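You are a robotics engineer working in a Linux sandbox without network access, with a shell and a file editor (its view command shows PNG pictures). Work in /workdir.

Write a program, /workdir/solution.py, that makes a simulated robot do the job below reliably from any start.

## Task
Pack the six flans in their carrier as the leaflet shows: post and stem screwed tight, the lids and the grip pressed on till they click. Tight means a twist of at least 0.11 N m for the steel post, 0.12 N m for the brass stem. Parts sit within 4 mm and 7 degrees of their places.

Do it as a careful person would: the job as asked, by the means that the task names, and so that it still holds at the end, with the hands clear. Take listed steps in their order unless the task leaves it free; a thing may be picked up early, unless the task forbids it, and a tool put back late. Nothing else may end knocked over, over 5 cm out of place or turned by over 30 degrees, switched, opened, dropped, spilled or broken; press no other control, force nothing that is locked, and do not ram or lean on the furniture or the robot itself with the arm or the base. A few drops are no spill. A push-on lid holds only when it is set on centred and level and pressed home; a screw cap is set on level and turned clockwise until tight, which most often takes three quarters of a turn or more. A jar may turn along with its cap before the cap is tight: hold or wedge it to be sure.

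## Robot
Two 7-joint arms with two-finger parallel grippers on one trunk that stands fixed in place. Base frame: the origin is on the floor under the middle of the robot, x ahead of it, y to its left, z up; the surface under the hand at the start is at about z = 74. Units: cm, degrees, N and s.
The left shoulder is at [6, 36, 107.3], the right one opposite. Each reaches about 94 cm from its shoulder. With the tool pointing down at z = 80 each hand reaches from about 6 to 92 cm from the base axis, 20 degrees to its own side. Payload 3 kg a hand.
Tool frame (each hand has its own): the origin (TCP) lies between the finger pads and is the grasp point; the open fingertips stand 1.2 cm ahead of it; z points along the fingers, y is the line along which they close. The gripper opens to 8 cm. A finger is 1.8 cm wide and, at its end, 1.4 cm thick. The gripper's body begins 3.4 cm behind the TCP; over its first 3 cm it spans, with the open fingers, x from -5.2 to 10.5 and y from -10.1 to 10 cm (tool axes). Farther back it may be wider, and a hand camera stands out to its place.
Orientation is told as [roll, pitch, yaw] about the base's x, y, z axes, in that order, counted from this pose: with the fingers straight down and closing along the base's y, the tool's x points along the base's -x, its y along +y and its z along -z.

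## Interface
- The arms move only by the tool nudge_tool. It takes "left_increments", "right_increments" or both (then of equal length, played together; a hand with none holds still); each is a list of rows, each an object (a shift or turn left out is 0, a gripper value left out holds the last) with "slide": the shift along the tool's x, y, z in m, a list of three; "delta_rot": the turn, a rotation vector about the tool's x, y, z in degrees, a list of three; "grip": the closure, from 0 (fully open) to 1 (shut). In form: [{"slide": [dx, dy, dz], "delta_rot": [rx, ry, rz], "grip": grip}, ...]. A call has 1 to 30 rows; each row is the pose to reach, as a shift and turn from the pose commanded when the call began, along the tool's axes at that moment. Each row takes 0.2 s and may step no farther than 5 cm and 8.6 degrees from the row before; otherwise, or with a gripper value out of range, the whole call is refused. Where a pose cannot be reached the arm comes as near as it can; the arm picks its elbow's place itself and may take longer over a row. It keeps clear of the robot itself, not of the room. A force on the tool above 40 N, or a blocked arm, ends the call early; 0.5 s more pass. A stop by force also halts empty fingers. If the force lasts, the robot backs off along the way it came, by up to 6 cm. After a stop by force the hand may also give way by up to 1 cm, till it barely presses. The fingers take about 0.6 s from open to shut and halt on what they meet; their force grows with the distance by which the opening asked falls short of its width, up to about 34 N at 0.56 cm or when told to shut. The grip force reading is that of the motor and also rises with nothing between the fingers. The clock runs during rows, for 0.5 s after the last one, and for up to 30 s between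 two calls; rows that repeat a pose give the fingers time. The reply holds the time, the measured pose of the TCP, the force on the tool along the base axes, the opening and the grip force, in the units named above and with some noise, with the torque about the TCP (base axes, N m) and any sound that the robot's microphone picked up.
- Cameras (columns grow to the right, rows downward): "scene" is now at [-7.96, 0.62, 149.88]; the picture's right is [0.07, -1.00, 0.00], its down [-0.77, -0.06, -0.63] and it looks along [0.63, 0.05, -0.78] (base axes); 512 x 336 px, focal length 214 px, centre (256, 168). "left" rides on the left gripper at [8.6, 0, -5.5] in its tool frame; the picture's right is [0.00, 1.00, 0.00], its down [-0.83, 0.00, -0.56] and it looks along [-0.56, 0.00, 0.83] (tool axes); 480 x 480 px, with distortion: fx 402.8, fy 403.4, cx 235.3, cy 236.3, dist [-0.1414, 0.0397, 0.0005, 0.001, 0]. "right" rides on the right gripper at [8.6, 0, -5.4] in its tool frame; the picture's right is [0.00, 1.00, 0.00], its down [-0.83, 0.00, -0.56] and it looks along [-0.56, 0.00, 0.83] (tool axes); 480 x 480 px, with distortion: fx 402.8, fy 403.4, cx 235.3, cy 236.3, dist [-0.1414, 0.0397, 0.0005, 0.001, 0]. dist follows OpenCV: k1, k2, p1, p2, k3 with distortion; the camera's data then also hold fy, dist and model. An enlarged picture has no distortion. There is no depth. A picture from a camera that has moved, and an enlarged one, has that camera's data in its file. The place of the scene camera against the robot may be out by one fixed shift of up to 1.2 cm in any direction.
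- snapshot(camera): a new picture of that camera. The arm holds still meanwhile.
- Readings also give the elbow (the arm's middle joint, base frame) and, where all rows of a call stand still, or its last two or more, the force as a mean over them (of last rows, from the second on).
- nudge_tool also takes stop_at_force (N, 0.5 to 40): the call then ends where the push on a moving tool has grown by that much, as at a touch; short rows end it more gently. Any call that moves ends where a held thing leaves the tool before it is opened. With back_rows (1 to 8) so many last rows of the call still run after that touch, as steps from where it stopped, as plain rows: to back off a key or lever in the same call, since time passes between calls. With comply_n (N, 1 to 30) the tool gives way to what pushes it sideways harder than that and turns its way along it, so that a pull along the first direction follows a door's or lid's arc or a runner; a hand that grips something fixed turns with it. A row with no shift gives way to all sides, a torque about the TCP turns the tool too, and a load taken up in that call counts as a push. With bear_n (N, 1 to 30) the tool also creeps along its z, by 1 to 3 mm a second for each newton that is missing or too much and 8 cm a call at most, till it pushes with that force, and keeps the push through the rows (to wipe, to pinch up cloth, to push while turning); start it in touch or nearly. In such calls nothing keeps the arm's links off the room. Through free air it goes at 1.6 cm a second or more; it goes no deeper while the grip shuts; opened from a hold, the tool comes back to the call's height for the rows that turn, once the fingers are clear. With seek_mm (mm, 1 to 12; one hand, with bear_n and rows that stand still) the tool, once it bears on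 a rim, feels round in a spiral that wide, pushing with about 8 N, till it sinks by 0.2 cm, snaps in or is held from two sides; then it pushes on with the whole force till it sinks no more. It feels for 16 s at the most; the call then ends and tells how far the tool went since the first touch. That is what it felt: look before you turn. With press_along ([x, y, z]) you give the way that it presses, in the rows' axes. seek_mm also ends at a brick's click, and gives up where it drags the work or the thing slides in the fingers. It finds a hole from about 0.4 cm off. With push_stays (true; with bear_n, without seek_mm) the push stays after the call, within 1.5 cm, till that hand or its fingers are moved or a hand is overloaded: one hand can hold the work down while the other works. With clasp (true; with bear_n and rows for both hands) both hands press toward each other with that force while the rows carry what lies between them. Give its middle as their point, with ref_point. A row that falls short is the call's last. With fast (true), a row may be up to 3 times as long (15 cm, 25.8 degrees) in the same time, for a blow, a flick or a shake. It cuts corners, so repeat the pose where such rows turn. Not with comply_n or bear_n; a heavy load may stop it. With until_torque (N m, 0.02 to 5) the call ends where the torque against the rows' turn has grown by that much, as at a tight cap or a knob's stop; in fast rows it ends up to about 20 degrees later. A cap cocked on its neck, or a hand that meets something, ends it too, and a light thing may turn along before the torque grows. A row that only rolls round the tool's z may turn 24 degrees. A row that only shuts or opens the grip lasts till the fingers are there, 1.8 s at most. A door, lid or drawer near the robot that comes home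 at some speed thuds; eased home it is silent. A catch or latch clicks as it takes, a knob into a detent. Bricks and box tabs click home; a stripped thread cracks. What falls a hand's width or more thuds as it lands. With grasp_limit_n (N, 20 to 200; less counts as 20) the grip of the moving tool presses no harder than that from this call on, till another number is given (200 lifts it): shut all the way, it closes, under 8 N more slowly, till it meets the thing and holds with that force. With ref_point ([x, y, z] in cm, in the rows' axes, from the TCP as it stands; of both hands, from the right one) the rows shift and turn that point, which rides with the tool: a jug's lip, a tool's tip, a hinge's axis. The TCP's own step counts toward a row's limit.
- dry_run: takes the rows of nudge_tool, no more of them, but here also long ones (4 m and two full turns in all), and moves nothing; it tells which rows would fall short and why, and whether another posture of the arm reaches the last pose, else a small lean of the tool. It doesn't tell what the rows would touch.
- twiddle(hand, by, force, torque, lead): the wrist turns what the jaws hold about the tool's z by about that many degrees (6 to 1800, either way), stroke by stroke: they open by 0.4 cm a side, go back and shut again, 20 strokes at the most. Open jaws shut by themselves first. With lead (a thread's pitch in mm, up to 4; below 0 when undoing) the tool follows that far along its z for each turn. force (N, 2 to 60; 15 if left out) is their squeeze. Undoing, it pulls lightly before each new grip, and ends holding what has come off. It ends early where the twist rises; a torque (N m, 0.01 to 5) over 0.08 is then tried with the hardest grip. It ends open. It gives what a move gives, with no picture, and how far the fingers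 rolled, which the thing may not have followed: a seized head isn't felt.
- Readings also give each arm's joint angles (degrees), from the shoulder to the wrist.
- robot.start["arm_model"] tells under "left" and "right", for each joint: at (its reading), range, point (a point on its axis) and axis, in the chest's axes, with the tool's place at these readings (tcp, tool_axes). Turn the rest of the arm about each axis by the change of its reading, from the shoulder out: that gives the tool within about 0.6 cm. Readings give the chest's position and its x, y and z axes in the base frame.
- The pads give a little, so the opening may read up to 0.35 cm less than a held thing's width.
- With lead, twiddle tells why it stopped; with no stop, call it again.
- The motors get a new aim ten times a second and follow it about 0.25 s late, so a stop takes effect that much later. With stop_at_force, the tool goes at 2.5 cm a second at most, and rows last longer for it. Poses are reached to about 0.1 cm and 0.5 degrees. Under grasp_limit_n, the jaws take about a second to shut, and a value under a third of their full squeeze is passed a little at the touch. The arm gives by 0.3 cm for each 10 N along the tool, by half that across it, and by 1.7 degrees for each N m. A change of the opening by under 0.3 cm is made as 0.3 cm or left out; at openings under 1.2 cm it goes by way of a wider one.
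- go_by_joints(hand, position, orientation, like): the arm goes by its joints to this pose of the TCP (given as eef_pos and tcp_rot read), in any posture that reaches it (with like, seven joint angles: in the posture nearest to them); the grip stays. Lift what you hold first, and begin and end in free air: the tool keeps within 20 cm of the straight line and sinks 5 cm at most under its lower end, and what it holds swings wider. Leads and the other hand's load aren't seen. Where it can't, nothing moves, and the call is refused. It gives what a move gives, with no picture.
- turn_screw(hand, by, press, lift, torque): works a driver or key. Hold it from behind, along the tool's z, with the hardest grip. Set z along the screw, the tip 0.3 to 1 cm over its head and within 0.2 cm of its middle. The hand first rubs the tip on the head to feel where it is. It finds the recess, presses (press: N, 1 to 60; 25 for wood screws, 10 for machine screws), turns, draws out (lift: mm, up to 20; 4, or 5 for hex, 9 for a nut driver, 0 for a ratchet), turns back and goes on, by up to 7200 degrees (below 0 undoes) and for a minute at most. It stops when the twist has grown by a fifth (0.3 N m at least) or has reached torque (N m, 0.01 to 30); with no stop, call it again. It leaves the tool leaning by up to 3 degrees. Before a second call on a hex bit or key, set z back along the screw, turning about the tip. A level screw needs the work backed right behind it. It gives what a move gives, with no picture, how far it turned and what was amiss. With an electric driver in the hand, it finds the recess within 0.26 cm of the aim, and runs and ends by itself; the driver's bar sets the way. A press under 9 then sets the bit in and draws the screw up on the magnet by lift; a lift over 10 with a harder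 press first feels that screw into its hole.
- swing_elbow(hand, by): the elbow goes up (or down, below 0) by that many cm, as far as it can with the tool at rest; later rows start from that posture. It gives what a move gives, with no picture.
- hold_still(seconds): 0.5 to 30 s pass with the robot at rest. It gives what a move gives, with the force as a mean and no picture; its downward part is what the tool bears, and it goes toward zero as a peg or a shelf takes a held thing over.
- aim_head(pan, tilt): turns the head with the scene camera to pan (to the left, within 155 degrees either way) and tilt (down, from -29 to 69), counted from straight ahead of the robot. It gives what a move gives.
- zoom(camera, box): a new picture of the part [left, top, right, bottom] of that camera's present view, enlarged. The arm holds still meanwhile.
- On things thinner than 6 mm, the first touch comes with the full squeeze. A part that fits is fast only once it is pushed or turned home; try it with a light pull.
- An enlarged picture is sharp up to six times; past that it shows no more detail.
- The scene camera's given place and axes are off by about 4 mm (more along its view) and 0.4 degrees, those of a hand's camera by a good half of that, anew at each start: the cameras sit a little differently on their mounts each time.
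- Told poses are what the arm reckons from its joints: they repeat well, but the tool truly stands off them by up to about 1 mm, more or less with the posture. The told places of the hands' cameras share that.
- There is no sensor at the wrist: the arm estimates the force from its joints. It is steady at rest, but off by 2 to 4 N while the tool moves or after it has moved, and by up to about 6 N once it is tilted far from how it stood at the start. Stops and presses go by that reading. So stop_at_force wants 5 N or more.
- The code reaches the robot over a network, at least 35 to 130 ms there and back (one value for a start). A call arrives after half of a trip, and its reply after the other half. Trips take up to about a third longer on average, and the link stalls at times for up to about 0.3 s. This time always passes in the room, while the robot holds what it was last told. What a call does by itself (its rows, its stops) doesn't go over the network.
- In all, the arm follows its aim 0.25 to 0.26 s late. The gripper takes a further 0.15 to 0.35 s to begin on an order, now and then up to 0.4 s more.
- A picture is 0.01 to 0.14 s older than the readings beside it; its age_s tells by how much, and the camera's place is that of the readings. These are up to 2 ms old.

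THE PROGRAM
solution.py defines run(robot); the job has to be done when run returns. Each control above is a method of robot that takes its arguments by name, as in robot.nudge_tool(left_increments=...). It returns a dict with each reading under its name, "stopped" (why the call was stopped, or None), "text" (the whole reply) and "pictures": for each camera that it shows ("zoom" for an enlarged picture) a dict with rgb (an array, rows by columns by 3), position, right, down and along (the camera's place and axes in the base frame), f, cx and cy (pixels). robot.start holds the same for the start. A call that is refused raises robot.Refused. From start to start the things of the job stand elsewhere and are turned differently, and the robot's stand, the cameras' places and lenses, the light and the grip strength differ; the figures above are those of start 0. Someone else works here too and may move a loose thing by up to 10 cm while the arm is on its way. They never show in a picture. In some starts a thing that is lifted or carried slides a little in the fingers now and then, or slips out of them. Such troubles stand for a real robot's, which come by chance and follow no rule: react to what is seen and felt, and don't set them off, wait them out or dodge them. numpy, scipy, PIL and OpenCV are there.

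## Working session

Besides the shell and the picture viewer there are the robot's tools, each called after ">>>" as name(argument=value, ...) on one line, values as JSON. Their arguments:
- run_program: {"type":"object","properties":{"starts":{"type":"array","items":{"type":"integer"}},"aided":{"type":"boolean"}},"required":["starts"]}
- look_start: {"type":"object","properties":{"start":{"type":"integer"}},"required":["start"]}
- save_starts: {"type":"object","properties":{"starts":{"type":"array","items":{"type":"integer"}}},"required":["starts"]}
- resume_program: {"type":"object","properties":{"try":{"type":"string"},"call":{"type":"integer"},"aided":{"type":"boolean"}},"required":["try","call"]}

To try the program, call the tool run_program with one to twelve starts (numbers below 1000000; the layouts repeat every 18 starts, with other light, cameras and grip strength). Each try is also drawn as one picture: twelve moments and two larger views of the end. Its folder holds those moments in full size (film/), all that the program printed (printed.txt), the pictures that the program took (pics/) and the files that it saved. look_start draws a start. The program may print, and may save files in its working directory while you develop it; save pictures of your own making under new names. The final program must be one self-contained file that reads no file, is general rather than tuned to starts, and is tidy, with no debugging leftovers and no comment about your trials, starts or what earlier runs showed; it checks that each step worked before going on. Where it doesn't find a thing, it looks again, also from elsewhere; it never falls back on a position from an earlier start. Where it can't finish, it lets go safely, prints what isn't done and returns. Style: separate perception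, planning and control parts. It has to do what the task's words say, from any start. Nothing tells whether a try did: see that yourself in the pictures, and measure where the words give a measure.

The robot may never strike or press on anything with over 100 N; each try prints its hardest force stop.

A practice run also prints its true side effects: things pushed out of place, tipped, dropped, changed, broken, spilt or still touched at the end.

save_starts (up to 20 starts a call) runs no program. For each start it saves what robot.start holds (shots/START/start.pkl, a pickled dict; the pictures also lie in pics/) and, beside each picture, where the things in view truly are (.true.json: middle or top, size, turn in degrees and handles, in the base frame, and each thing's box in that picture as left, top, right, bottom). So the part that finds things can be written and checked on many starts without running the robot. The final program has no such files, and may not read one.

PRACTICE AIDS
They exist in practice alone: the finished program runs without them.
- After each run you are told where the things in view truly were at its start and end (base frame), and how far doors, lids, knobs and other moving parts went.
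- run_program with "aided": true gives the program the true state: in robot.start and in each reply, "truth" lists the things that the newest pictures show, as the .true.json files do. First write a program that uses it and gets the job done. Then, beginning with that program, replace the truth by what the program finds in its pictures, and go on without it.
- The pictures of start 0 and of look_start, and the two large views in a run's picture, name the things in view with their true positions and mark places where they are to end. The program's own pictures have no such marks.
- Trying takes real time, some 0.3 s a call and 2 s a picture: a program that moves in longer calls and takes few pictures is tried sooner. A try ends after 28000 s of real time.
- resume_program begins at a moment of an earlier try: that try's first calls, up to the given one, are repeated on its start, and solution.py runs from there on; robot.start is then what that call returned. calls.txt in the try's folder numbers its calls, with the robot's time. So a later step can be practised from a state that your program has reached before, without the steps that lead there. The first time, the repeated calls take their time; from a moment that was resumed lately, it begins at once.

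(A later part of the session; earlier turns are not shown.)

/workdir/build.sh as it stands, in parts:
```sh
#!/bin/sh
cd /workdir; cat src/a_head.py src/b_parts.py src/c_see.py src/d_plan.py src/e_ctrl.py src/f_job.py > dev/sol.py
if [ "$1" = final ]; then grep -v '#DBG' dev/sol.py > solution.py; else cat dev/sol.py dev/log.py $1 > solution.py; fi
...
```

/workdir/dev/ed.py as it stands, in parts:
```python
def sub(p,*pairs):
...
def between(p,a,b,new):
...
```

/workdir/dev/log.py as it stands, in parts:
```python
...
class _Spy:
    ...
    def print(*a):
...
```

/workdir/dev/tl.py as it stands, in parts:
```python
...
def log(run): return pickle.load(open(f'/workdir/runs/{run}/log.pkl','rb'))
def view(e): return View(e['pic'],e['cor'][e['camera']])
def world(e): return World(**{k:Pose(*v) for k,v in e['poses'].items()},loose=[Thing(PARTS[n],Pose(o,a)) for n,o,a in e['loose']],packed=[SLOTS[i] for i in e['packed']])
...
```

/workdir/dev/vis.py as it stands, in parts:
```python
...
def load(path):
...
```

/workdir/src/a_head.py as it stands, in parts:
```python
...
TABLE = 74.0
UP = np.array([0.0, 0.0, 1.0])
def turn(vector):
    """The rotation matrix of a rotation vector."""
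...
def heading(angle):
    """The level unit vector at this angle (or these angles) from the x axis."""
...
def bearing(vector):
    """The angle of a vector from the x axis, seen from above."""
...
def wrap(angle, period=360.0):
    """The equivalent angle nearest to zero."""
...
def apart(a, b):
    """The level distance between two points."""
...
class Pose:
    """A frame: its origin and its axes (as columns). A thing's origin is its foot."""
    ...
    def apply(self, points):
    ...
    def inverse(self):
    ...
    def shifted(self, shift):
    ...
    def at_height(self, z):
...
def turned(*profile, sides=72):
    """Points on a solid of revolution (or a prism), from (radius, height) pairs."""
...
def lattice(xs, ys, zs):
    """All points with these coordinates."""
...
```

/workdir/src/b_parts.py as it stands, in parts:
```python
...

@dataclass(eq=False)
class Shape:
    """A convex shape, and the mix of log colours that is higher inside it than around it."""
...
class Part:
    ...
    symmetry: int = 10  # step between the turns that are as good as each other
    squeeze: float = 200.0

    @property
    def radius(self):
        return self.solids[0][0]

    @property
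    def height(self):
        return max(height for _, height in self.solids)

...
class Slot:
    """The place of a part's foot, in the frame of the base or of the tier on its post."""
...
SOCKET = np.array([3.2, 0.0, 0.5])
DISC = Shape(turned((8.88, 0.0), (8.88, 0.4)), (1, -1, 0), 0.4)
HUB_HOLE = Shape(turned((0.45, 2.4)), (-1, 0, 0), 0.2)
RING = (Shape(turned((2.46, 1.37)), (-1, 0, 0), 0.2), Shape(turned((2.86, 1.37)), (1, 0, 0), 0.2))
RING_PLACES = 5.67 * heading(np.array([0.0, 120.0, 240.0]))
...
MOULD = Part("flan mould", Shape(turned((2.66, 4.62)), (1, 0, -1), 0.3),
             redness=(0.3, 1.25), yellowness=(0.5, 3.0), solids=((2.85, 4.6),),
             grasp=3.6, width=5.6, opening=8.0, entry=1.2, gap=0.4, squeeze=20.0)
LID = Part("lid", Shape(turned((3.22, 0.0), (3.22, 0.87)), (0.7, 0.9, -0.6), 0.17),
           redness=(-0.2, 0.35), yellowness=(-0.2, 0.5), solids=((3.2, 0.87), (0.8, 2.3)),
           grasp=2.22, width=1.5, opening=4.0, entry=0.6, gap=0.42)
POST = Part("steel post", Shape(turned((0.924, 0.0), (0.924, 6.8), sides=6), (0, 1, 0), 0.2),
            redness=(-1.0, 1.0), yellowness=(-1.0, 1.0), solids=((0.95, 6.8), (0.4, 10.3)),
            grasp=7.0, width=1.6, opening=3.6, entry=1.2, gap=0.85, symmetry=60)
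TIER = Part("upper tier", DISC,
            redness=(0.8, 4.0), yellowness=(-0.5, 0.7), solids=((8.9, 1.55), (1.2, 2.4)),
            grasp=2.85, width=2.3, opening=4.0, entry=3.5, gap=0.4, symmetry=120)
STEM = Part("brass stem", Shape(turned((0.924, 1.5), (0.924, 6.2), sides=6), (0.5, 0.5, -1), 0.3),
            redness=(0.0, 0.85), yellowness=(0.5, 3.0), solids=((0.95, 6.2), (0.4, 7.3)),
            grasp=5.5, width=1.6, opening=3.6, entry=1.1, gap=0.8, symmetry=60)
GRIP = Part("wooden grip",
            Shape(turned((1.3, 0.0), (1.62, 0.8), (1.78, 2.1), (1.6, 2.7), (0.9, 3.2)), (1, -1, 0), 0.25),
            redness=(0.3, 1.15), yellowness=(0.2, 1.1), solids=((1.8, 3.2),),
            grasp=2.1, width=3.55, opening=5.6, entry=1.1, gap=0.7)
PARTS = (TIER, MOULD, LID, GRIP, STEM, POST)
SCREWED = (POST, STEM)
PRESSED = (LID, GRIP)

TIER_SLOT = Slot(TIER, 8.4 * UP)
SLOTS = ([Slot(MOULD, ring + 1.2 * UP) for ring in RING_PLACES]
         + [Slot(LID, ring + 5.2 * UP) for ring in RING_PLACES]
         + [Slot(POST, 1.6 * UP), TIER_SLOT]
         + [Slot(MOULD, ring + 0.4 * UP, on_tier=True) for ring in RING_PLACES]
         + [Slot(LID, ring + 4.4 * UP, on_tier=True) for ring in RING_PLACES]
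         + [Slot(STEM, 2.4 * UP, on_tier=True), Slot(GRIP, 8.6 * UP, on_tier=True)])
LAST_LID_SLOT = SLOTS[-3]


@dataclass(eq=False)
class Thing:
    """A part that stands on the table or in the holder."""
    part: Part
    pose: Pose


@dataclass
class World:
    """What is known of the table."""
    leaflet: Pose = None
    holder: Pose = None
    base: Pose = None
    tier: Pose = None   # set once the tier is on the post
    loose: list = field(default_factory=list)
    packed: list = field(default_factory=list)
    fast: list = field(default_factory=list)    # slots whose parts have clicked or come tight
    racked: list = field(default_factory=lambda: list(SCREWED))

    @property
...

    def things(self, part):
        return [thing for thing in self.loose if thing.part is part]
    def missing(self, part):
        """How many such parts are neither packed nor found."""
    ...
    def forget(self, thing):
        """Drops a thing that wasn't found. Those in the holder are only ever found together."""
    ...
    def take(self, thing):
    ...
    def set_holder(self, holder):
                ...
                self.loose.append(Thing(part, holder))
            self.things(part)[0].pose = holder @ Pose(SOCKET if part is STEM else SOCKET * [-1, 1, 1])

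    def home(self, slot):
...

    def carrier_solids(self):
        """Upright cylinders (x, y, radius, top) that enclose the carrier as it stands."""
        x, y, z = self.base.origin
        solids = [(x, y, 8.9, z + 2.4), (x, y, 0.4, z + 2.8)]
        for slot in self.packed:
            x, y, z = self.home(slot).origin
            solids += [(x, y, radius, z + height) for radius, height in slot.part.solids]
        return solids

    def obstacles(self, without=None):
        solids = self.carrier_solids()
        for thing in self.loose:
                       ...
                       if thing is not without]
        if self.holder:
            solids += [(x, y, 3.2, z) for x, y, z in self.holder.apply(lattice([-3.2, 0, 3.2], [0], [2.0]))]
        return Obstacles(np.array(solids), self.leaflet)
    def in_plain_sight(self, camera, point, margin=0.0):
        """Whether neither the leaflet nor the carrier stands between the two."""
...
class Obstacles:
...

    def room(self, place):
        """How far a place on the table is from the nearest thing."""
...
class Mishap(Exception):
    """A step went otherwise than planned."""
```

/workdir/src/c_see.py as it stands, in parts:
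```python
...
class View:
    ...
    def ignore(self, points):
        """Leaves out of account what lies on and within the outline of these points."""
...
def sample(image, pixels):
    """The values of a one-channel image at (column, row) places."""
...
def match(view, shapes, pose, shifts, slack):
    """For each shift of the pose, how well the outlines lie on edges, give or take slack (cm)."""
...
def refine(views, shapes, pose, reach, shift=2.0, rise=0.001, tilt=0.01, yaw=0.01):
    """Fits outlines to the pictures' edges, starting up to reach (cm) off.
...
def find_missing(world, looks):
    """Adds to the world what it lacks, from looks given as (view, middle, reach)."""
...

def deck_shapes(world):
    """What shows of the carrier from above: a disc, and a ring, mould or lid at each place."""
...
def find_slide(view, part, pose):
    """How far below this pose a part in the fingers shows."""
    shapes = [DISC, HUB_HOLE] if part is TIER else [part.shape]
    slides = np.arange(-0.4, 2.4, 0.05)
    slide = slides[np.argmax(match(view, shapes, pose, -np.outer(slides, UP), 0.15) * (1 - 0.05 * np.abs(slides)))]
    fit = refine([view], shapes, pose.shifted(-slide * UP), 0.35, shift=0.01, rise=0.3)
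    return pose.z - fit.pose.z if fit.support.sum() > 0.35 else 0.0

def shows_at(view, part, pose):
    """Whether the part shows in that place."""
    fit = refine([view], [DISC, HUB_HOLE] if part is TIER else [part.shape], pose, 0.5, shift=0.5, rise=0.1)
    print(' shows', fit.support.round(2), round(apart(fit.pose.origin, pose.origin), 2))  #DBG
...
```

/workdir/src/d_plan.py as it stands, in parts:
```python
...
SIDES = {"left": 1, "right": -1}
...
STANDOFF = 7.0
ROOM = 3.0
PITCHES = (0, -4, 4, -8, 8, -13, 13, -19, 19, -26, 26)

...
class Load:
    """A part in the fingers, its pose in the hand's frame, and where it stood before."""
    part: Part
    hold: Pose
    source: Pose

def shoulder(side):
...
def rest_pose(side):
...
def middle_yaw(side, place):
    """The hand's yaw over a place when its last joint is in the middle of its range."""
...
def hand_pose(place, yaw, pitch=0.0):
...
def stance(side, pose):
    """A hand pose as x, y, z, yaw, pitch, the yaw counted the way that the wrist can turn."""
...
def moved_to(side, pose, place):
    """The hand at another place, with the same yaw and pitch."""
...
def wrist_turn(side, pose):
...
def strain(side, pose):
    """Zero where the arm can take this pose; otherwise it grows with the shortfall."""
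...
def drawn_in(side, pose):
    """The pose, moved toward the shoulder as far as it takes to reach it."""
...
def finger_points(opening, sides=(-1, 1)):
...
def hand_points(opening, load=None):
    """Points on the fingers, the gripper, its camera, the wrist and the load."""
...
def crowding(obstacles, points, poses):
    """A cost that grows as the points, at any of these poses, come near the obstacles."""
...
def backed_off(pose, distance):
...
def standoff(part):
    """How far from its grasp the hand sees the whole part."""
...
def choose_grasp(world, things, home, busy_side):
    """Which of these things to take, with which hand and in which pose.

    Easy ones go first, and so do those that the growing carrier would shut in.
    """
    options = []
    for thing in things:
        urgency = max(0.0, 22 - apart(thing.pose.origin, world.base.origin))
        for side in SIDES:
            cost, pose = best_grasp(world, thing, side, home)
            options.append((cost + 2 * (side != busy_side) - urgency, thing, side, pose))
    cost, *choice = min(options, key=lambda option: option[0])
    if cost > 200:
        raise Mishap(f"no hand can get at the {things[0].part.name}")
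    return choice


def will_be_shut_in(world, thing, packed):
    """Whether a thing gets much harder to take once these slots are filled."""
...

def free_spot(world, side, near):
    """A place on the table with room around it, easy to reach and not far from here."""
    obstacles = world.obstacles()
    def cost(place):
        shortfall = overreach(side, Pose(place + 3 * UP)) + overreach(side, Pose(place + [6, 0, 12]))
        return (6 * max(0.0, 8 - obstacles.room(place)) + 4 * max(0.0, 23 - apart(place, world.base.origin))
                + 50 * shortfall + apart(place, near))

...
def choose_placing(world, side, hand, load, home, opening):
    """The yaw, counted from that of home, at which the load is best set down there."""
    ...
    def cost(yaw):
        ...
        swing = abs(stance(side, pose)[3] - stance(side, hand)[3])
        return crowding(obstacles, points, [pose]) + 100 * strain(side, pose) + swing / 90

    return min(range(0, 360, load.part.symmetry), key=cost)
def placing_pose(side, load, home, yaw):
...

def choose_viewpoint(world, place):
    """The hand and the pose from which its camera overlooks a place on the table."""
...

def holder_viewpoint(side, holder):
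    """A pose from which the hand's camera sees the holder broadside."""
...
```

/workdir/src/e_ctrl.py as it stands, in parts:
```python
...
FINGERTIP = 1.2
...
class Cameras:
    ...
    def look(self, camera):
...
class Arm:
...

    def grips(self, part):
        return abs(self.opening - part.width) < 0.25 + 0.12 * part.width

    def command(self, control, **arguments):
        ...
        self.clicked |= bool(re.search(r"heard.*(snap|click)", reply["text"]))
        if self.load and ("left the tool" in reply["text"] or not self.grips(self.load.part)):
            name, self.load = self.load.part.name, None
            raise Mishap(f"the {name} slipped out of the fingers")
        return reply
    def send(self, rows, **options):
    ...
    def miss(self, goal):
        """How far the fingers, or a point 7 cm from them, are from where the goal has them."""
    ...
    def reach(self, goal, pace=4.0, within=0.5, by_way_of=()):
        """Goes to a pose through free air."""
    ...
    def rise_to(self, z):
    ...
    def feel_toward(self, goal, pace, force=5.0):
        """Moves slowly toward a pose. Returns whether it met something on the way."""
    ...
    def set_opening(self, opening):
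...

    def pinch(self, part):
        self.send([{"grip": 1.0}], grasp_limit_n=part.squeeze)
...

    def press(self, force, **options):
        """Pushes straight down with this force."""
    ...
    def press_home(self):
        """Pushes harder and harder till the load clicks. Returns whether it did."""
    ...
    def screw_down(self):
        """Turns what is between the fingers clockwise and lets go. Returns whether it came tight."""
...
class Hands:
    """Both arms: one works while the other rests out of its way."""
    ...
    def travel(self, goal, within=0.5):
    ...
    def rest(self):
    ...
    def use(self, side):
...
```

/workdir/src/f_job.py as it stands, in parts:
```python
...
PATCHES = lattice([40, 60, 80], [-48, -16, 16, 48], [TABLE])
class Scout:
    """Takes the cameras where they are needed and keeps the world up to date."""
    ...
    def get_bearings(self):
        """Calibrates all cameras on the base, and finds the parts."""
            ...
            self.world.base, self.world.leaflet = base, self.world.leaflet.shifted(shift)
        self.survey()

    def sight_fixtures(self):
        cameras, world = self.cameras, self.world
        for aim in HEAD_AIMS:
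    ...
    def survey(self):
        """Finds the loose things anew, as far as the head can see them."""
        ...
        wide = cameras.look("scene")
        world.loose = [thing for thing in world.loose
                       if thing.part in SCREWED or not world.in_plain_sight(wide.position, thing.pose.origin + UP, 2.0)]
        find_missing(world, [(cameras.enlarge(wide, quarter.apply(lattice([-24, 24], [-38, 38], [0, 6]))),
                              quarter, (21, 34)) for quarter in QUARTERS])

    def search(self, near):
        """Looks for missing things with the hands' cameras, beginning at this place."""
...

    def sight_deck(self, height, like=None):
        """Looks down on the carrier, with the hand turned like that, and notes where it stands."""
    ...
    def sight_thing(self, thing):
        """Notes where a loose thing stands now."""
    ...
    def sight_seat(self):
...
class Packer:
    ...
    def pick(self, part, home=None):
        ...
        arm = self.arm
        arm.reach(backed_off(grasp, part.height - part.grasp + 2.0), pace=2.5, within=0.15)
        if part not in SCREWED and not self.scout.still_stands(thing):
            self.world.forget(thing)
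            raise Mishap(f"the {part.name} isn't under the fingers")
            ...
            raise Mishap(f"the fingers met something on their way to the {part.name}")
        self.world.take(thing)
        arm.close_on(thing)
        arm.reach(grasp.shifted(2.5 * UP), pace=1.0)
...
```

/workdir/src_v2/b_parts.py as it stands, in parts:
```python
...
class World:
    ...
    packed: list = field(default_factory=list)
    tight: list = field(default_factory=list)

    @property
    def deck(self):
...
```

View /tmp/a.png

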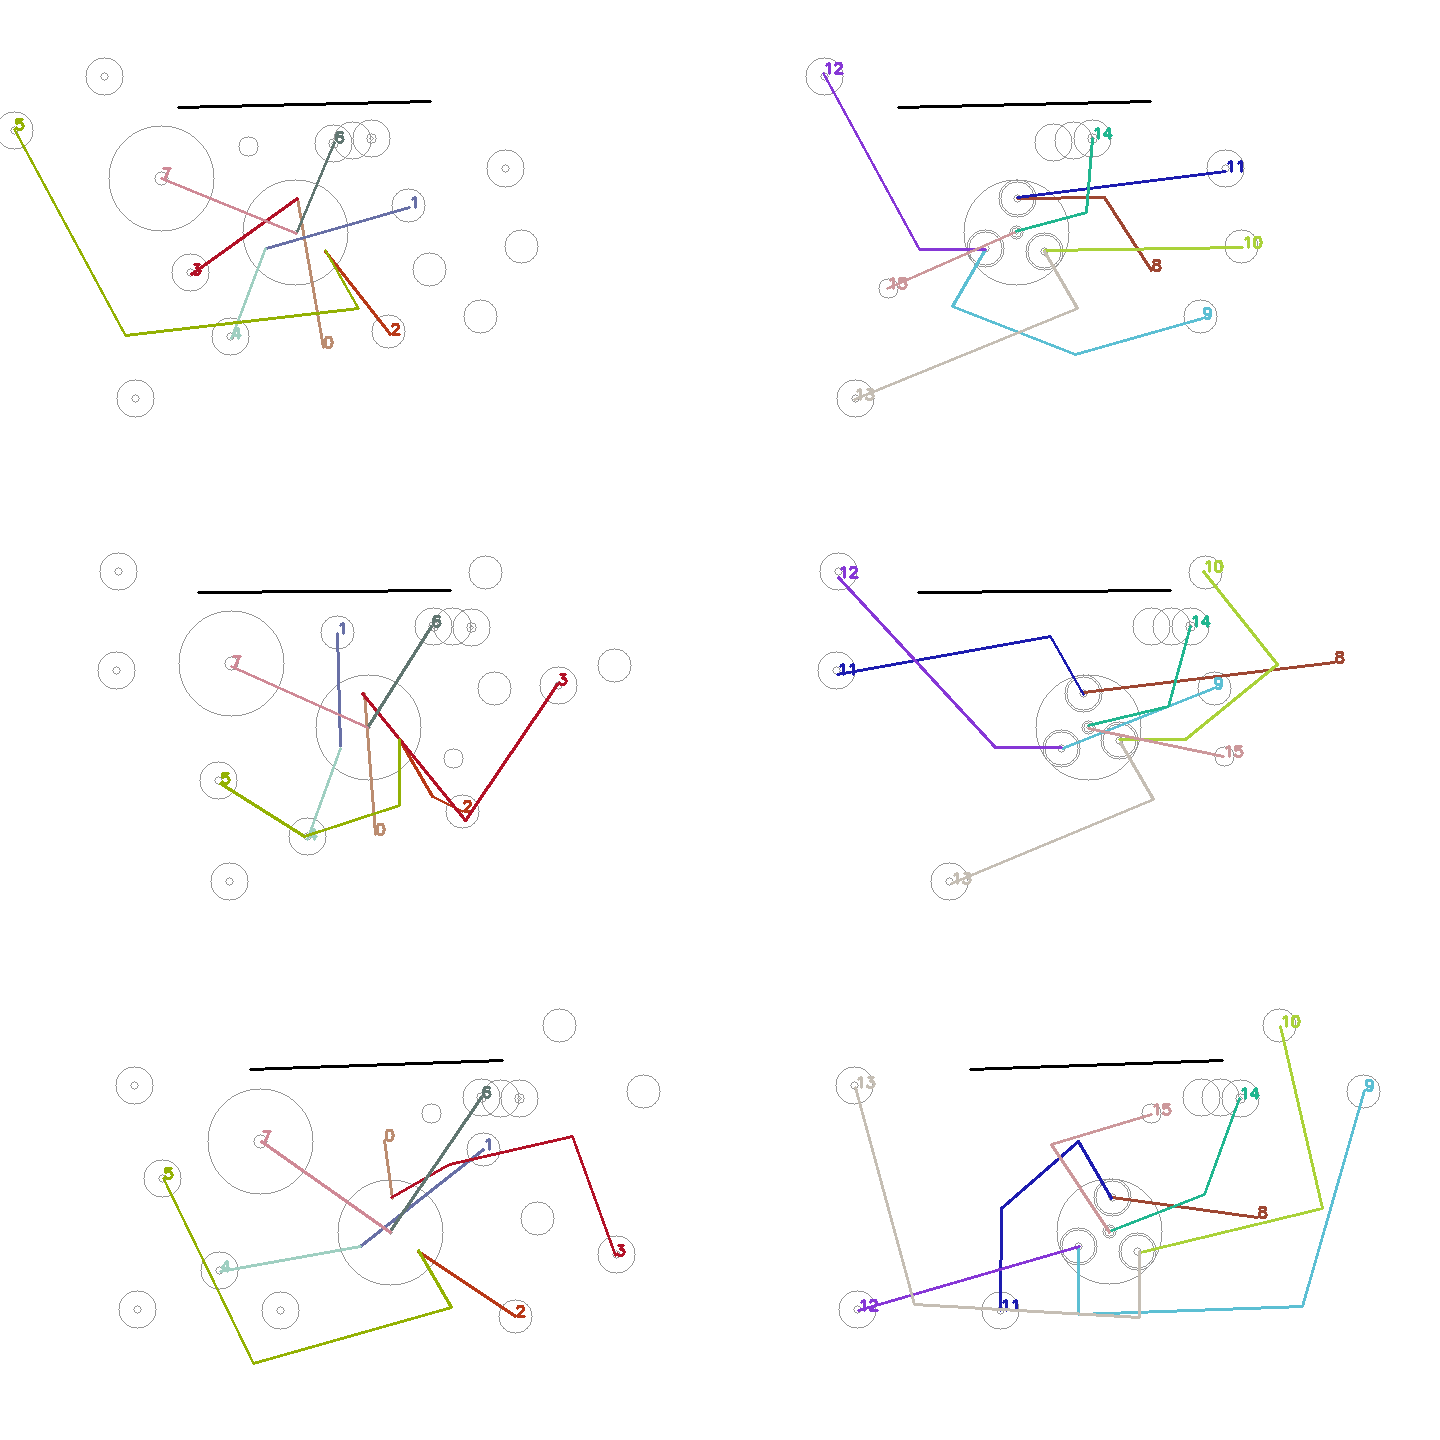

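```bash
cd /workdir && python - <<'EOF'
exec(open('dev/ed.py').read())
between('src/b_parts.py','TIER_SLOT = ','@dataclass\nclass World','''TIER_SLOT = Slot(TIER, 8.4 * UP)
STEPS = ([Slot(MOULD, ring + 1.2 * UP) for ring in RING_PLACES],
         [Slot(LID, ring + 5.2 * UP) for ring in RING_PLACES],
         [Slot(POST, 1.6 * UP)],
         [TIER_SLOT],
         [Slot(MOULD, ring + 0.4 * UP, on_tier=True) for ring in RING_PLACES],
         [Slot(LID, ring + 4.4 * UP, on_tier=True) for ring in RING_PLACES],
         [Slot(STEM, 2.4 * UP, on_tier=True)],
         [Slot(GRIP, 8.6 * UP, on_tier=True)])
SLOTS = [slot for step in STEPS for slot in step]


@dataclass(eq=False)
class Thing:
    """A loose part. Unless it has fallen, it stands on the table or in the holder."""
    part: Part
    pose: Pose
    fallen: bool = False

    def solids(self):
        """Upright cylinders (x, y, radius, top) that enclose it."""
        lean = np.sin(np.radians(self.pose.tilt))
        shares = np.linspace(0, 1, 6) if self.fallen else [1]
        return [(x, y, radius, z + lean * radius) for radius, height in self.part.solids
                for x, y, z in self.pose.apply(np.outer(shares, height * UP))]


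''')
between('src/b_parts.py','    def carrier_solids','        if self.holder:\n            solids','''    def carrier_solids(self):
        """Upright cylinders (x, y, radius, top) that enclose the carrier as it stands."""
        x, y, z = self.base.origin
        solids = [(x, y, 8.9, z + 1.2), (x, y, 0.4, z + 2.8)]
        solids += [(x, y, 2.9, z + 2.2) for x, y, z in self.base.apply(RING_PLACES)]
        return solids + [solid for slot in self.packed for solid in Thing(slot.part, self.home(slot)).solids()]

    def obstacles(self, without=None):
        solids = self.carrier_solids()
        solids += [solid for thing in self.loose if thing is not without for solid in thing.solids()]
''')
sub('src/b_parts.py',
('''    def things(self, part):''','''    def open_slots(self):
        """The slots that are left of the leaflet's present step."""
        left = ([slot for slot in step if slot not in self.packed] for step in STEPS)
        return next((slots for slots in left if slots), [])

    def things(self, part):'''),
('''    def room(self, place):''','''    def floor(self, places):
        """The height of whatever is under each of these places."""
        x, y, radius, top = self.cylinders.T
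        return np.where(np.hypot(places[..., :1] - x, places[..., 1:2] - y) < radius, top, TABLE).max(axis=-1)

    def room(self, place):'''),
('''    squeeze: float = 200.0
''','''    squeeze: float = 200.0
    waist: tuple = None     # height and width at which it is taken when it lies, if not as when it stands
    detail: Shape = None    # a further outline, which tells its top from its foot

    @property
    def shapes(self):
        return [self.shape, self.detail] if self.detail else [self.shape]
'''),
('''entry=0.6, gap=0.42)''','''entry=0.6, gap=0.42, waist=(0.45, 6.4))'''),
('''entry=1.2, gap=0.85, symmetry=60)''','''entry=1.2, gap=0.85, symmetry=60, waist=(5.6, 1.7),
            detail=Shape(turned((0.4, 6.8), (0.4, 10.3)), (0, 1, 0), 0.2))'''),
('''entry=3.5, gap=0.4, symmetry=120)''','''entry=3.5, gap=0.4, symmetry=120,
            detail=Shape(turned((0.45, 2.4)), (-1, 0, 0), 0.2))'''),
('''entry=1.1, gap=0.8, symmetry=60)''','''entry=1.1, gap=0.8, symmetry=60, waist=(5.0, 1.7),
            detail=Shape(turned((0.4, 6.2), (0.4, 7.3)), (0.5, 0.5, -1), 0.3))'''),
('''HUB_HOLE = Shape(turned((0.45, 2.4)), (-1, 0, 0), 0.2)
''',''))
sub('src/c_see.py',
('''    shapes = [DISC, HUB_HOLE] if part is TIER else [part.shape]
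    slides = np.arange(-0.4, 2.4, 0.05)
    slide = slides[np.argmax(match(view, shapes, pose, -np.outer(slides, UP), 0.15) * (1 - 0.05 * np.abs(slides)))]
    fit = refine([view], shapes, pose.shifted(-slide * UP), 0.35, shift=0.01, rise=0.3)
''','''    slides = np.arange(-0.4, 2.4, 0.05)
    scores = match(view, part.shapes, pose, -np.outer(slides, UP), 0.15) * (1 - 0.05 * np.abs(slides))
    fit = refine([view], part.shapes, pose.shifted(-slides[np.argmax(scores)] * UP), 0.35, shift=0.01, rise=0.3)
'''),
('''[DISC, HUB_HOLE] if part is TIER else [part.shape], pose''','''part.shapes, pose'''),
('''def deck_shapes(world):''','''def attitudes(step):
    """Axes whose z points every way, about step degrees apart."""
    for tilt in np.arange(0, 181, step):
        count = max(1, round(360 / step * np.sin(np.radians(tilt))))
        yield from turn(tilt * heading(np.arange(count) * 360 / count))


def facing(views, part, pose):
    """The views in which a part can show: of a mould only the flan does, from its open side."""
    top = pose.apply(part.height * UP)
    return [view for view in views if part is not MOULD
            or (view.position - top) @ pose.axes[:, 2] > 0.2 * np.linalg.norm(view.position - top)]


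def resting_guesses(views, obstacles, part, near):
    """(score, pose) for ways in which a part may have come to rest near a place, best first."""
    ticks, fine = np.arange(-14, 14.1, 0.8), np.arange(-25, 25.1, 0.25)
    places = lattice(ticks, ticks, [0]).reshape(len(ticks), len(ticks), 3)
    floor = obstacles.floor(lattice(fine, fine, [0]).reshape(len(fine), len(fine), 3) + near)
    guesses = []
    for axes in attitudes(15):
        pose = Pose(np.array([near[0], near[1], TABLE + 3]), axes) @ Pose(-part.height / 2 * UP)
        body = pose.apply(part.body) + places[:, :, None]
        lifts = np.max(sample(floor, 4 * (body - near - fine[0])) - body[..., 2], axis=-1)
        shifts = places + lifts[..., None] * UP
        scores = sum((match(view, [part.shape], pose, shifts, 0.8) for view in facing(views, part, pose)), 0 * lifts)
        peaks = (scores == ndimage.maximum_filter(scores, size=5)) & (scores > 0.3)
        guesses += [(score, pose.shifted(shift)) for score, shift in zip(scores[peaks], shifts[peaks])]
    return sorted(guesses, key=lambda guess: -guess[0])


def find_fallen(views, world, part, near):
    """A part that lies near a place, in any attitude and on anything, from pictures taken from several sides."""
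    middle = part.shape.points.mean(axis=0)
    others = [thing.pose for thing in world.things(part)] + [world.home(s) for s in world.packed if s.part is part]

    def is_new(pose):
        return all(np.linalg.norm(pose.apply(middle) - other.apply(middle)) > 2 for other in others)

    guesses = [pose for _, pose in resting_guesses(views, world.obstacles(), part, near) if is_new(pose)]
    fits = [refine(facing(views, part, pose) or views, part.shapes, pose, 1.0, rise=1.0, tilt=10, yaw=10)
            for pose in guesses[:16]]
    fit = max((fit for fit in fits if is_new(fit.pose)), key=lambda fit: fit.support.sum(), default=None)
    if fit: print('Fallen', part.name, fit.pose.apply(part.height / 2 * UP).round(1), round(fit.pose.tilt), fit.support.round(2))  #DBG
    if not fit or fit.support.sum() < 0.8:
        return None
    if fit.pose.tilt < 6 and abs(fit.pose.z - TABLE) < 0.5:
        return Thing(part, Pose.upright(fit.pose.apply(middle), TABLE))
    return Thing(part, fit.pose, fallen=True)


def deck_shapes(world):'''))

sub('src/d_plan.py',
('''    """A part in the fingers, its pose in the hand's frame, and where it stood before."""
    part: Part
    hold: Pose
''','''    """A part in the fingers, its width there, its pose in the hand's frame, and where it can be put back."""
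    part: Part
    width: float
    hold: Pose
'''),
('''    Easy ones go first, and so do those that the growing carrier would shut in.
''','''    Easy ones go first, so do those on the side of their home and those that the growing carrier would shut in.
'''),
('''        urgency = max(0.0, 22 - apart(thing.pose.origin, world.base.origin))
''','''        distance = apart(thing.pose.origin, world.base.origin)
        urgency = max(0.0, 22 - distance) + (distance - apart(thing.pose.origin, home.origin) if home else 0.0)
'''),
('''def will_be_shut_in(''','''def choose_slot(world, busy_side):
    """The open slot that is nearest to the thing that is best taken next."""
    slots = world.open_slots()
    things = world.things(slots[0].part)
    if len(slots) == 1 or not things:
        return slots[0]
    thing = choose_grasp(world, things, None, busy_side)[0]
    return min(slots, key=lambda slot: apart(world.home(slot).origin, thing.pose.origin))


def fallen_grip(thing):
    """The height and the width at which a fallen thing is taken."""
    part = thing.part
    return part.waist if part.waist and thing.pose.tilt > 60 else (part.grasp, part.width)


def righted_hold(thing, grasp, points):
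    """How far from upright the hand can bring a thing, while it keeps clear of the table.

    Also gives the hold that a standing thing would then have.
    """
    hold = grasp.inverse() @ thing.pose
    upright = -np.degrees(np.arctan2(hold.axes[0, 2], hold.axes[2, 2]))
    for pitch in np.linspace(np.clip(upright, *PITCH_RANGE), 0, 15):
        hand = hand_pose(np.zeros(3), 0, pitch)
        lowest = (hand @ hold).apply(thing.part.body)[:, 2].min()
        if hand.apply(points)[:, 2].min() > lowest + 0.4:
            break
    return abs(upright - pitch), hand.inverse() @ Pose.upright((hand @ hold).origin, lowest)


def righting_grasps(thing, points):
    """(cost, hand pose, hold) for ways to take a fallen thing so that a turn of the wrist rights it."""
    part, axis = thing.part, thing.pose.axes[:, 2]
    waist = thing.pose.apply(fallen_grip(thing)[0] * UP)
    tipping = np.degrees(np.arctan2(part.radius, part.height / 2))
    for yaw in bearing(axis) + np.arange(0, 360, 15):
        roll = np.degrees(np.arcsin(abs(axis @ heading(yaw + 90))))
        for pitch in np.arange(*PITCH_RANGE, 5) if roll < 10 else ():
            for shy in (0.0, 0.5, 0.9):
                grasp = backed_off(hand_pose(waist, yaw, pitch), shy)
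                lean, hold = righted_hold(thing, grasp, points)
                yield roll + 0.15 * (abs(pitch) + hold.tilt) + 8 * shy + 40 * (lean / tipping) ** 2, grasp, hold


def choose_righting(world, thing, opening):
    """With which hand and in which pose to take a fallen thing, and its hold once it is righted."""
    obstacles, points = world.obstacles(without=thing), hand_points(opening)
    best = (1000.0, None)
    for effort, grasp, hold in sorted(righting_grasps(thing, points), key=lambda option: option[0]):
        way = [backed_off(grasp, share * STANDOFF) for share in (0.0, 0.5, 1.0)]
        for side in SIDES:
            cost = effort + (wrist_turn(side, grasp) / 70) ** 2 + 0.3 * max(0.0, -SIDES[side] * grasp.origin[1])
            if cost < best[0] and not any(strain(side, step) for step in way):
                best = min(best, (cost + crowding(obstacles, points, way), side, grasp, hold), key=lambda b: b[0])
    if not best[1]:
        raise Mishap(f"no hand can get at the fallen {thing.part.name}")
    print('Righting', round(best[0]), best[1], stance(best[1], best[2]).round(1), round(best[3].tilt))  #DBG
    return best[1:]


def will_be_shut_in('''),
('''PITCHES = (''','''PITCH_RANGE = (-35, 68)
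PITCHES = ('''),
('''def free_spot(world, side, near):
    """A place on the table with room around it, easy to reach and not far from here."""''',
'''def free_spot(world, part, side, near):
    """A place on the table with room around the part, easy to reach and not far from here."""'''),
('''        return (6 * max(0.0, 8 - obstacles.room(place)) + 4 * max(0.0, 23 - apart(place, world.base.origin))
                + 50 * shortfall + apart(place, near))''','''        return (2 * max(0.0, part.radius + 7 - obstacles.room(place)) ** 2
                + 4 * max(0.0, 23 - apart(place, world.base.origin)) + 50 * shortfall + apart(place, near))'''),
('''        return crowding(obstacles, points, [pose]) + 100 * strain(side, pose) + swing / 90
''','''        twist = pose.tilt / 10 * (wrist_turn(side, pose) / 100) ** 2
        return crowding(obstacles, points, [pose]) + 100 * strain(side, pose) + swing / 90 + twist
'''))
between('src/d_plan.py','def choose_viewpoint','def holder_viewpoint','''def choose_viewpoints(world, place):
    """A hand, and poses from which its camera overlooks a place on the table from four sides."""
    place = np.array([place[0], place[1], TABLE])
    side = min(SIDES, key=lambda side: apart(place, shoulder(side)))
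    obstacles, points = world.obstacles(), hand_points(8.0)

    def cost(pose, yaw):
        return (crowding(obstacles, points, [pose]) + 100 * strain(side, pose)
                + apart(pose.origin, place - 8 * heading(yaw)) + abs(wrap(pose.yaw - yaw)) / 10)

    return side, [min((drawn_in(side, hand_pose(place - back * heading(yaw + by) + 26 * UP, yaw + by))
                       for back in (8, 4, 0, -4) for by in (0, -15, 15, -30, 30)), key=lambda pose: cost(pose, yaw))
                  for yaw in middle_yaw(side, place) + np.array([-130, -45, 45, 130])]


''')

sub('src/e_ctrl.py',
('''    def grips(self, part):
        return abs(self.opening - part.width) < 0.25 + 0.12 * part.width
''','''    def grips(self, width):
        return abs(self.opening - width) < 0.25 + 0.12 * width
'''),
('''not self.grips(self.load.part))''','''not self.grips(self.load.width))'''))
between('src/e_ctrl.py','    def pinch','    def press(self','''    def pinch(self, part, width):
        self.clicked = False
        self.send([{"grip": 1.0}], grasp_limit_n=part.squeeze)
        if not self.grips(width):
            raise Mishap(f"the fingers missed the {part.name}")

    def close_in(self, grasp, part, width):
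        """Lowers the open fingers round a part, and shuts them."""
        if self.feel_toward(grasp, 0.5, force=6.0) and self.miss(grasp) > 0.4:
            raise Mishap(f"the fingers met something on their way to the {part.name}")
        self.pinch(part, width)

''')
EOF
sed -n '/^# The job: packing/,$p' src/f_job.py | head -5
```

```text
# The job: packing
# ---------------------------------------------------------------------------

ATTEMPTS = 5
RELEASE = 1.3
```

```bash
cd /workdir && python - <<'EOF'
exec(open('dev/ed.py').read())
sub('src/b_parts.py',
('''    """A step went otherwise than planned."""
''','''    """A step went otherwise than planned."""


class Slip(Mishap):
    """The load left the fingers."""
'''),
('''            self.things(part)[0].pose = holder @ Pose(SOCKET if part is STEM else SOCKET * [-1, 1, 1])
''','''            self.things(part)[0].pose = self.socket(part)

    def socket(self, part):
        return self.holder @ Pose(SOCKET if part is STEM else SOCKET * [-1, 1, 1])
'''))
sub('src/c_see.py',
('''def deck_shapes(world):''','''def find_strays(views, world, near):
    """Adds to the world what it lacks, from pictures of one place taken from several sides."""
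    for part in PARTS:
        while part not in world.racked and world.missing(part) and (thing := find_fallen(views, world, part, near)):
            world.loose.append(thing)
    find_missing(world, [(view, Pose.upright(near, TABLE), 18) for view in views])


def deck_shapes(world):'''))
between('src/e_ctrl.py','    def pinch','    def press(self','''    def straddle(self, part, grasp):
        """Lowers the open fingers round a part."""
        if self.feel_toward(grasp, 0.5, force=6.0) and self.miss(grasp) > 0.4:
            raise Mishap(f"the fingers met something on their way to the {part.name}")

    def pinch(self, part, width):
        self.clicked = False
        self.send([{"grip": 1.0}], grasp_limit_n=part.squeeze)
        if not self.grips(width):
            raise Mishap(f"the fingers missed the {part.name}")

''')
sub('src/e_ctrl.py',
('''        if self.load and ("left''','''        if self.load and not self.clicked and ("left'''),
('''raise Mishap(f"the {name} slipped''','''raise Slip(f"the {name} slipped'''))
between('src/f_job.py','    def search(self','    def sight_deck','''    def search(self, places):
        """Looks for missing things with the hands' cameras, at one place after the other."""
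        for place in places:
            if not any(self.world.missing(part) for part in PARTS):
                return
            side, viewpoints = choose_viewpoints(self.world, place)
            arm, views = self.hands.use(side), []
            arm.set_opening(8.0)
            for viewpoint in viewpoints:
                self.hands.travel(viewpoint, within=1.5)
                views.append(self.cameras.look(side))
                for finger in (-1, 1):
                    views[-1].ignore(arm.pose.apply(finger_points(arm.opening, finger)))
            find_strays(views, self.world, place)

    def search_table(self, near):
        self.search(sorted(PATCHES, key=lambda patch: (patch[1] * near[1] < 0, apart(patch, near))))

''')
sub('src/f_job.py',
('''        world.loose = [thing for thing in world.loose
                       if thing.part in SCREWED or not world.in_plain_sight(wide.position, thing.pose.origin + UP, 2.0)]
''','''        world.loose = [thing for thing in world.loose if thing.fallen or thing.part in SCREWED
                       or not world.in_plain_sight(wide.position, thing.pose.origin + UP, 2.0)]
'''),
('''        self.survey()

    def sight_fixtures''','''        self.survey()
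        self.search_table(self.world.base.origin)

    def sight_fixtures'''))
between('src/f_job.py','ATTEMPTS = 5',None,'''ATTEMPTS = 6
RELEASE = 1.3
TIER_GIVE = 0.3     # how far the loose tier dips under a mould that is set down on it
TIER_SKEW = 2.0


class Packer:
    """Takes the leaflet's steps one by one, and checks each of them."""

    def __init__(self, robot):
        self.world = World()
        self.hands = Hands(robot, self.world)
        self.scout = Scout(robot, self.hands, self.world)
        self.last_hold = None   # the side and pose of the hand that brought the last part

    @property
    def arm(self):
        return self.hands.arm

    def run(self):
        to_do = list(SLOTS)
        try:
            self.scout.get_bearings()
            while to_do:
                slot = choose_slot(self.world, self.arm.side)
                self.pack(slot)
                to_do.remove(slot)
            print("The six flans are packed.")
        except Mishap as mishap:
            print(f"Giving up: {mishap}. Not done: {', '.join(slot.part.name for slot in to_do)}.")
        self.leave()

    def pack(self, slot):
        setback = None
        for _ in range(ATTEMPTS):
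            try:
                if setback:
                    self.recover(slot, setback)
                if slot not in self.world.packed:
                    self.keep_grip_free(slot)
                    self.pick(slot.part, self.world.home(slot))
                    self.seat(slot)
                self.check(slot)
                return
            except Mishap as mishap:
                print(f"Setback: {mishap}.")
                setback = mishap
        raise Mishap(f"the {slot.part.name} isn't in its place after {ATTEMPTS} attempts")

    # -- taking and putting down

    def pick(self, part, home=None):
        thing, grasp = self.approach(part, home)
        arm = self.arm
        arm.reach(backed_off(grasp, part.height - part.grasp + 2.0), pace=2.5, within=0.15)
        if part not in SCREWED and not self.scout.still_stands(thing):
            self.world.forget(thing)
            raise Mishap(f"the {part.name} isn't under the fingers")
        arm.straddle(part, grasp)
        self.world.take(thing)
        arm.pinch(part, part.width)
        arm.load = Load(part, part.width, centred_hold(arm.pose, thing), thing.pose)
        arm.reach(grasp.shifted(2.5 * UP), pace=1.0)
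        if self.scout.sight_load(self.scout.cameras.look(arm.side)) > 0.5:
            raise Mishap(f"the {part.name} slid in the fingers")

    def approach(self, part, home):
        """Brings an open hand over such a part. Returns the thing and the grasp for it."""
        world = self.world
        things = world.things(part)
        if not things:
            raise Mishap(f"no {part.name} is in sight")
        for _ in range(4):
            thing, side, grasp = choose_grasp(world, things, home, self.arm.side)
            if not grasp:
                raise Mishap(f"no hand can get at the {part.name}")
            things, before = [thing], thing.pose
            if part is TIER and side != self.arm.side:
                # The tier will hide the carrier from the hand that brings it.
                self.hands.use(side)
                self.scout.sight_deck(17.0)
            self.hands.use(side).set_opening(part.opening)
            self.hands.travel(holder_viewpoint(side, world.holder) if part in world.racked
                              else backed_off(grasp, standoff(part)))
            if part in world.racked or part not in SCREWED:
                self.scout.sight_thing(thing)
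            if apart(thing.pose.origin, before.origin) < 1.2 and abs(wrap(thing.pose.yaw - before.yaw)) < 6:
                grasp = thing.pose @ before.inverse() @ grasp
                self.hands.travel(backed_off(grasp, standoff(part)), within=1.5)
                return thing, grasp
        raise Mishap(f"the {part.name} doesn't stay put")

    def set_down(self, place):
        """Stands the load on the table or in the holder."""
        world, arm, load, part = self.world, self.arm, self.arm.load, self.arm.load.part
        opening = min(load.width + 2.0, 8.0)
        yaw = choose_placing(world, arm.side, arm.pose, load, place, opening)
        goal = placing_pose(arm.side, load, place, yaw)
        if arm.miss(goal.at_height(arm.pose.z)) > 0.6 or arm.pose.z > goal.z + 3:
            self.hands.travel(goal.shifted(3.0 * UP), within=0.15)
        arm.feel_toward(goal.shifted(-0.8 * UP), 0.3)
        self.note_standing(part, Pose.upright((arm.pose @ load.hold).origin, place.z, place.yaw + yaw))
        arm.set_opening(opening)
        arm.reach(backed_off(goal, part.height - part.grasp + 2.5 + goal.tilt / 20), pace=2.0)

    def note_standing(self, part, pose):
        world = self.world
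        world.loose.append(Thing(part, pose))
        if part in SCREWED and apart(pose.origin, world.socket(part).origin) < 1.0:
            world.racked.append(part)

    def stand_up(self, thing):
        """Picks up a fallen thing and stands it on a free part of the table."""
        world, part, width = self.world, thing.part, fallen_grip(thing)[1]
        opening = min(width + 2.4, 8.0)
        world.take(thing)
        side, grasp, hold = choose_righting(world, thing, opening)
        arm = self.hands.use(side)
        arm.set_opening(opening)
        self.hands.travel(backed_off(grasp, STANDOFF), within=0.15, also_past=thing)
        arm.straddle(part, grasp)
        arm.pinch(part, width)
        arm.load = Load(part, width, hold, free_spot(world, part, side, grasp.origin))
        arm.reach(grasp.shifted(2.5 * UP), pace=1.0)
        self.set_down(arm.load.source)

    def keep_grip_free(self, slot):
        """Before a level is built, moves the grip aside if that level would shut it in."""
        world = self.world
        if slot is TIER_SLOT or not world.packed:
            built = SLOTS[:-1] if world.packed else SLOTS[:SLOTS.index(TIER_SLOT)]
            if any(will_be_shut_in(world, grip, built) for grip in world.things(GRIP)):
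                self.pick(GRIP)
                self.set_down(free_spot(world, GRIP, self.arm.side, self.arm.pose.origin))

    # -- fitting

    def seat(self, slot):
        """Sets the load in its slot, makes it fast and lets go of it."""
        world, arm, part = self.world, self.arm, slot.part
        yaw = choose_placing(world, arm.side, arm.pose, arm.load, world.home(slot), part.width + RELEASE)

        def goal(above=0.0):
            return placing_pose(arm.side, arm.load, world.home(slot), yaw).shifted(above * UP)

        def is_down():
            return arm.clicked or arm.pose.z < goal(part.gap - TIER_GIVE * (slot.on_tier and part is MOULD)).z

        self.last_hold = (arm.side, goal())
        self.hands.travel(goal(part.entry + 0.9))
        if not self.scout.sight_seat():
            print('Resight')  #DBG
            self.scout.sight_deck(13.0, goal())
            self.hands.travel(goal(part.entry + 0.9))
        arm.reach(goal(part.entry + 0.6), within=0.13)
        arm.feel_toward(goal(-0.6), 0.25)
        print(part.name, 'gap', round(arm.pose.z - goal().z, 2))  #DBG
        if not is_down():
            arm.press(9, seek_mm=4)
            print('Seek', part.name, round(arm.pose.z - goal().z, 2))  #DBG
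            if not is_down():
                raise Mishap(f"the {part.name} doesn't find its seat")
        if part in PRESSED and not arm.press_home():
            raise Mishap(f"the {part.name} didn't click")
        world.pack(slot)
        if part in SCREWED and arm.screw_down():
            world.tight.append(slot)
        self.let_go(slot)

    def let_go(self, slot):
        arm = self.arm
        self.last_hold = (arm.side, arm.pose)
        arm.set_opening(slot.part.width + RELEASE)
        arm.rise_to(self.world.home(slot).z + slot.part.height + 2.4)

    def take_hold(self, slot):
        """Closes the fingers again on the part that was brought last."""
        (side, like), part = self.last_hold, slot.part
        arm = self.hands.use(side)
        grasp = moved_to(side, like, self.world.home(slot).origin + part.grasp * UP)
        arm.set_opening(part.opening)
        self.hands.travel(grasp.shifted((part.height - part.grasp + 2.4) * UP), within=0.15)
        arm.straddle(part, grasp)
        arm.pinch(part, part.width)

    # -- checking

    def check(self, slot):
        if slot.part in SCREWED:
            self.check_screwed(slot)
        else:
            self.check_by_sight(slot)
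        if slot is TIER_SLOT or any(later.part is STEM for later in self.world.open_slots()):
            self.line_up_tier(slot)

    def check_by_sight(self, slot):
        for height in (17.0, 21.0):
            view = self.scout.sight_deck(height)
            if shows_at(view, slot.part, self.world.home(slot)):
                return
        if slot.part is MOULD:
            self.world.packed.remove(slot)
        raise Mishap(f"the {slot.part.name} doesn't show in its place")

    def check_screwed(self, slot):
        """Touches the top of the post or stem to feel that it is down, and tightens it if need be."""
        world, arm = self.world, self.arm
        for _ in range(2):
            top = moved_to(arm.side, arm.pose, world.home(slot).origin + (slot.part.height + FINGERTIP) * UP)
            self.hands.travel(top.shifted(1.2 * UP))
            arm.set_opening(0.0)
            arm.feel_toward(top.shifted(-0.7 * UP), 0.2)
            proud = arm.pose.z - top.z
            print(slot.part.name, 'proud', round(proud, 2))  #DBG
            arm.rise_to(top.z + 2.0)
            if proud < -0.5:
                world.packed.remove(slot)
                raise Mishap(f"the {slot.part.name} isn't on its thread")
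            self.scout.sight_deck(17.0)
            if proud < 0.35 and slot in world.tight:
                return
            print('Again', slot.part.name, round(proud, 2))  #DBG
            self.take_hold(slot)
            arm = self.arm
            if arm.screw_down():
                world.tight.append(slot)
            self.let_go(slot)
        raise Mishap(f"the {slot.part.name} isn't screwed down tight")

    def line_up_tier(self, handle):
        """Turns the tier, by its hub or by a lid's knob, till its rings stand over those of the base."""
        world = self.world
        for _ in range(3):
            print('Skew' if abs(world.skew) > TIER_SKEW else 'skew', round(world.skew, 1))  #DBG
            if abs(world.skew) < TIER_SKEW:
                return
            self.take_hold(handle)
            post = Pose(world.tier.origin)
            back = post @ Pose.upright((0, 0), 0, -world.skew) @ post.inverse()
            self.arm.feel_toward(back @ self.arm.pose, 0.1, force=8.0)
            self.let_go(handle)
            self.scout.sight_deck(17.0)
        if abs(world.skew) > 2 * TIER_SKEW:
            raise Mishap("the tier doesn't line up with the base")

    # -- setbacks

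    def clear_hand(self):
        """Puts back what the hand holds, and lifts it clear."""
        arm = self.arm
        if arm.load:
            if apart(arm.pose.origin, arm.load.source.origin) > 2:
                arm.rise_to(arm.pose.z + arm.load.part.entry + 1.0)
            self.set_down(arm.load.source)
        arm.set_opening(float(np.clip(arm.opening + 1.2, 3.0, 8.0)))
        arm.rise_to(min(arm.pose.z + 7.0, rest_pose(arm.side).z))

    def recover(self, slot, setback):
        """Clears the hand, finds all things anew, and stands up those that have fallen."""
        self.clear_hand()
        here = self.arm.pose.origin
        self.scout.search([here])
        if isinstance(setback, Slip):
            self.follow_up_slip(slot, here)
        self.scout.survey()
        self.scout.search_table(here)
        for thing in [thing for thing in self.world.loose if thing.fallen]:
            self.stand_up(thing)
        self.scout.sight_deck(17.0)

    def follow_up_slip(self, slot, here):
        """Notes a part that has dropped straight into its slot or socket. The next steps check on it."""
        world, part = self.world, slot.part
        fallen = next((thing for thing in world.things(part) if thing.fallen), None)
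        if fallen and fallen.pose.tilt < 6 and part not in PRESSED:
            here = fallen.pose.origin
        elif fallen or part not in SCREWED or not world.missing(part):
            return
        if apart(here, world.home(slot).origin) < 0.6:
            world.pack(slot)
        elif part in SCREWED and apart(here, world.socket(part).origin) < 1.0:
            self.note_standing(part, world.socket(part))
        else:
            return
        world.loose = [thing for thing in world.loose if thing is not fallen]

    def leave(self):
        try:
            if self.world.base:
                self.clear_hand()
                self.hands.rest()
        except Mishap as mishap:
            print(f"The hand isn't back at rest: {mishap}.")


def run(robot):
    Packer(robot).run()
''')
sub('src/b_parts.py',
('''    fast: list = field(default_factory=list)    # slots whose parts have clicked or come tight
    racked: list = field(default_factory=lambda: list(SCREWED))
''','''    tight: list = field(default_factory=list)
    racked: list = field(default_factory=lambda: list(SCREWED))     # the parts that stand in the holder
'''))
sub('src/d_plan.py',
('''    cost, *choice = min(options, key=lambda option: option[0])
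    if cost > 200:
        raise Mishap(f"no hand can get at the {things[0].part.name}")
    return choice
''','''    cost, thing, side, pose = min(options, key=lambda option: option[0])
    return thing, side, pose if cost < 200 else None


def centred_hold(hand, thing):
    """A thing's pose in the hand's frame, once the fingers have centred it."""
    hold = hand.inverse() @ thing.pose
    return Pose(hold.origin * [1, 0, 1], hold.axes)
'''),
('''    obstacles, points = world.obstacles(without=thing), hand_points(opening)
    best = (1000.0, None)''','''    obstacles, points = world.obstacles(without=thing), hand_points(opening)
    best = (1000.0, None)'''))
sub('src/f_job.py',
('''        world.take(thing)
        side, grasp, hold = choose_righting(world, thing, opening)''','''        side, grasp, hold = choose_righting(world, thing, opening)'''),
('''within=0.15, also_past=thing)
''','''within=0.15)
        world.take(thing)
'''))
EOF
./build.sh && python - <<'EOF'
exec(open('/workdir/dev/tl.py').read())
R={}
for run in sorted(glob.glob('/workdir/runs/014*')):
    for e in log(run.split('/')[-1]):
        if 'still_stands' in e['stack']:
            w=world(e); t=min(w.loose,key=lambda t:apart(t.pose.origin,hand(e).apply([0,0,-3])))
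            f=refine([view(e)],t.part.shapes,t.pose,0.5,shift=0.5,rise=0.1); R.setdefault(t.part.name,[]).append((f.support.sum(),apart(f.pose.origin,t.pose.origin)))
for k,v in R.items(): v=np.array(v); print(k,len(v),np.sort(v[:,0])[:5],np.sort(v[:,1])[-5:])
EOF
```

```text
flan mould 70 [0.71 0.73 0.73 0.76 0.77] [0.19 0.2  0.2  0.21 0.22]
lid 63 [0.9  0.91 0.93 0.96 0.96] [0.08 0.08 0.1  0.1  0.13]
upper tier 12 [1.19 1.21 1.21 1.27 1.27] [0.06 0.07 0.07 0.08 0.1 ]
wooden grip 14 [0.88 0.88 0.89 0.91 0.92] [0.17 0.2  0.22 0.23 0.32]
```

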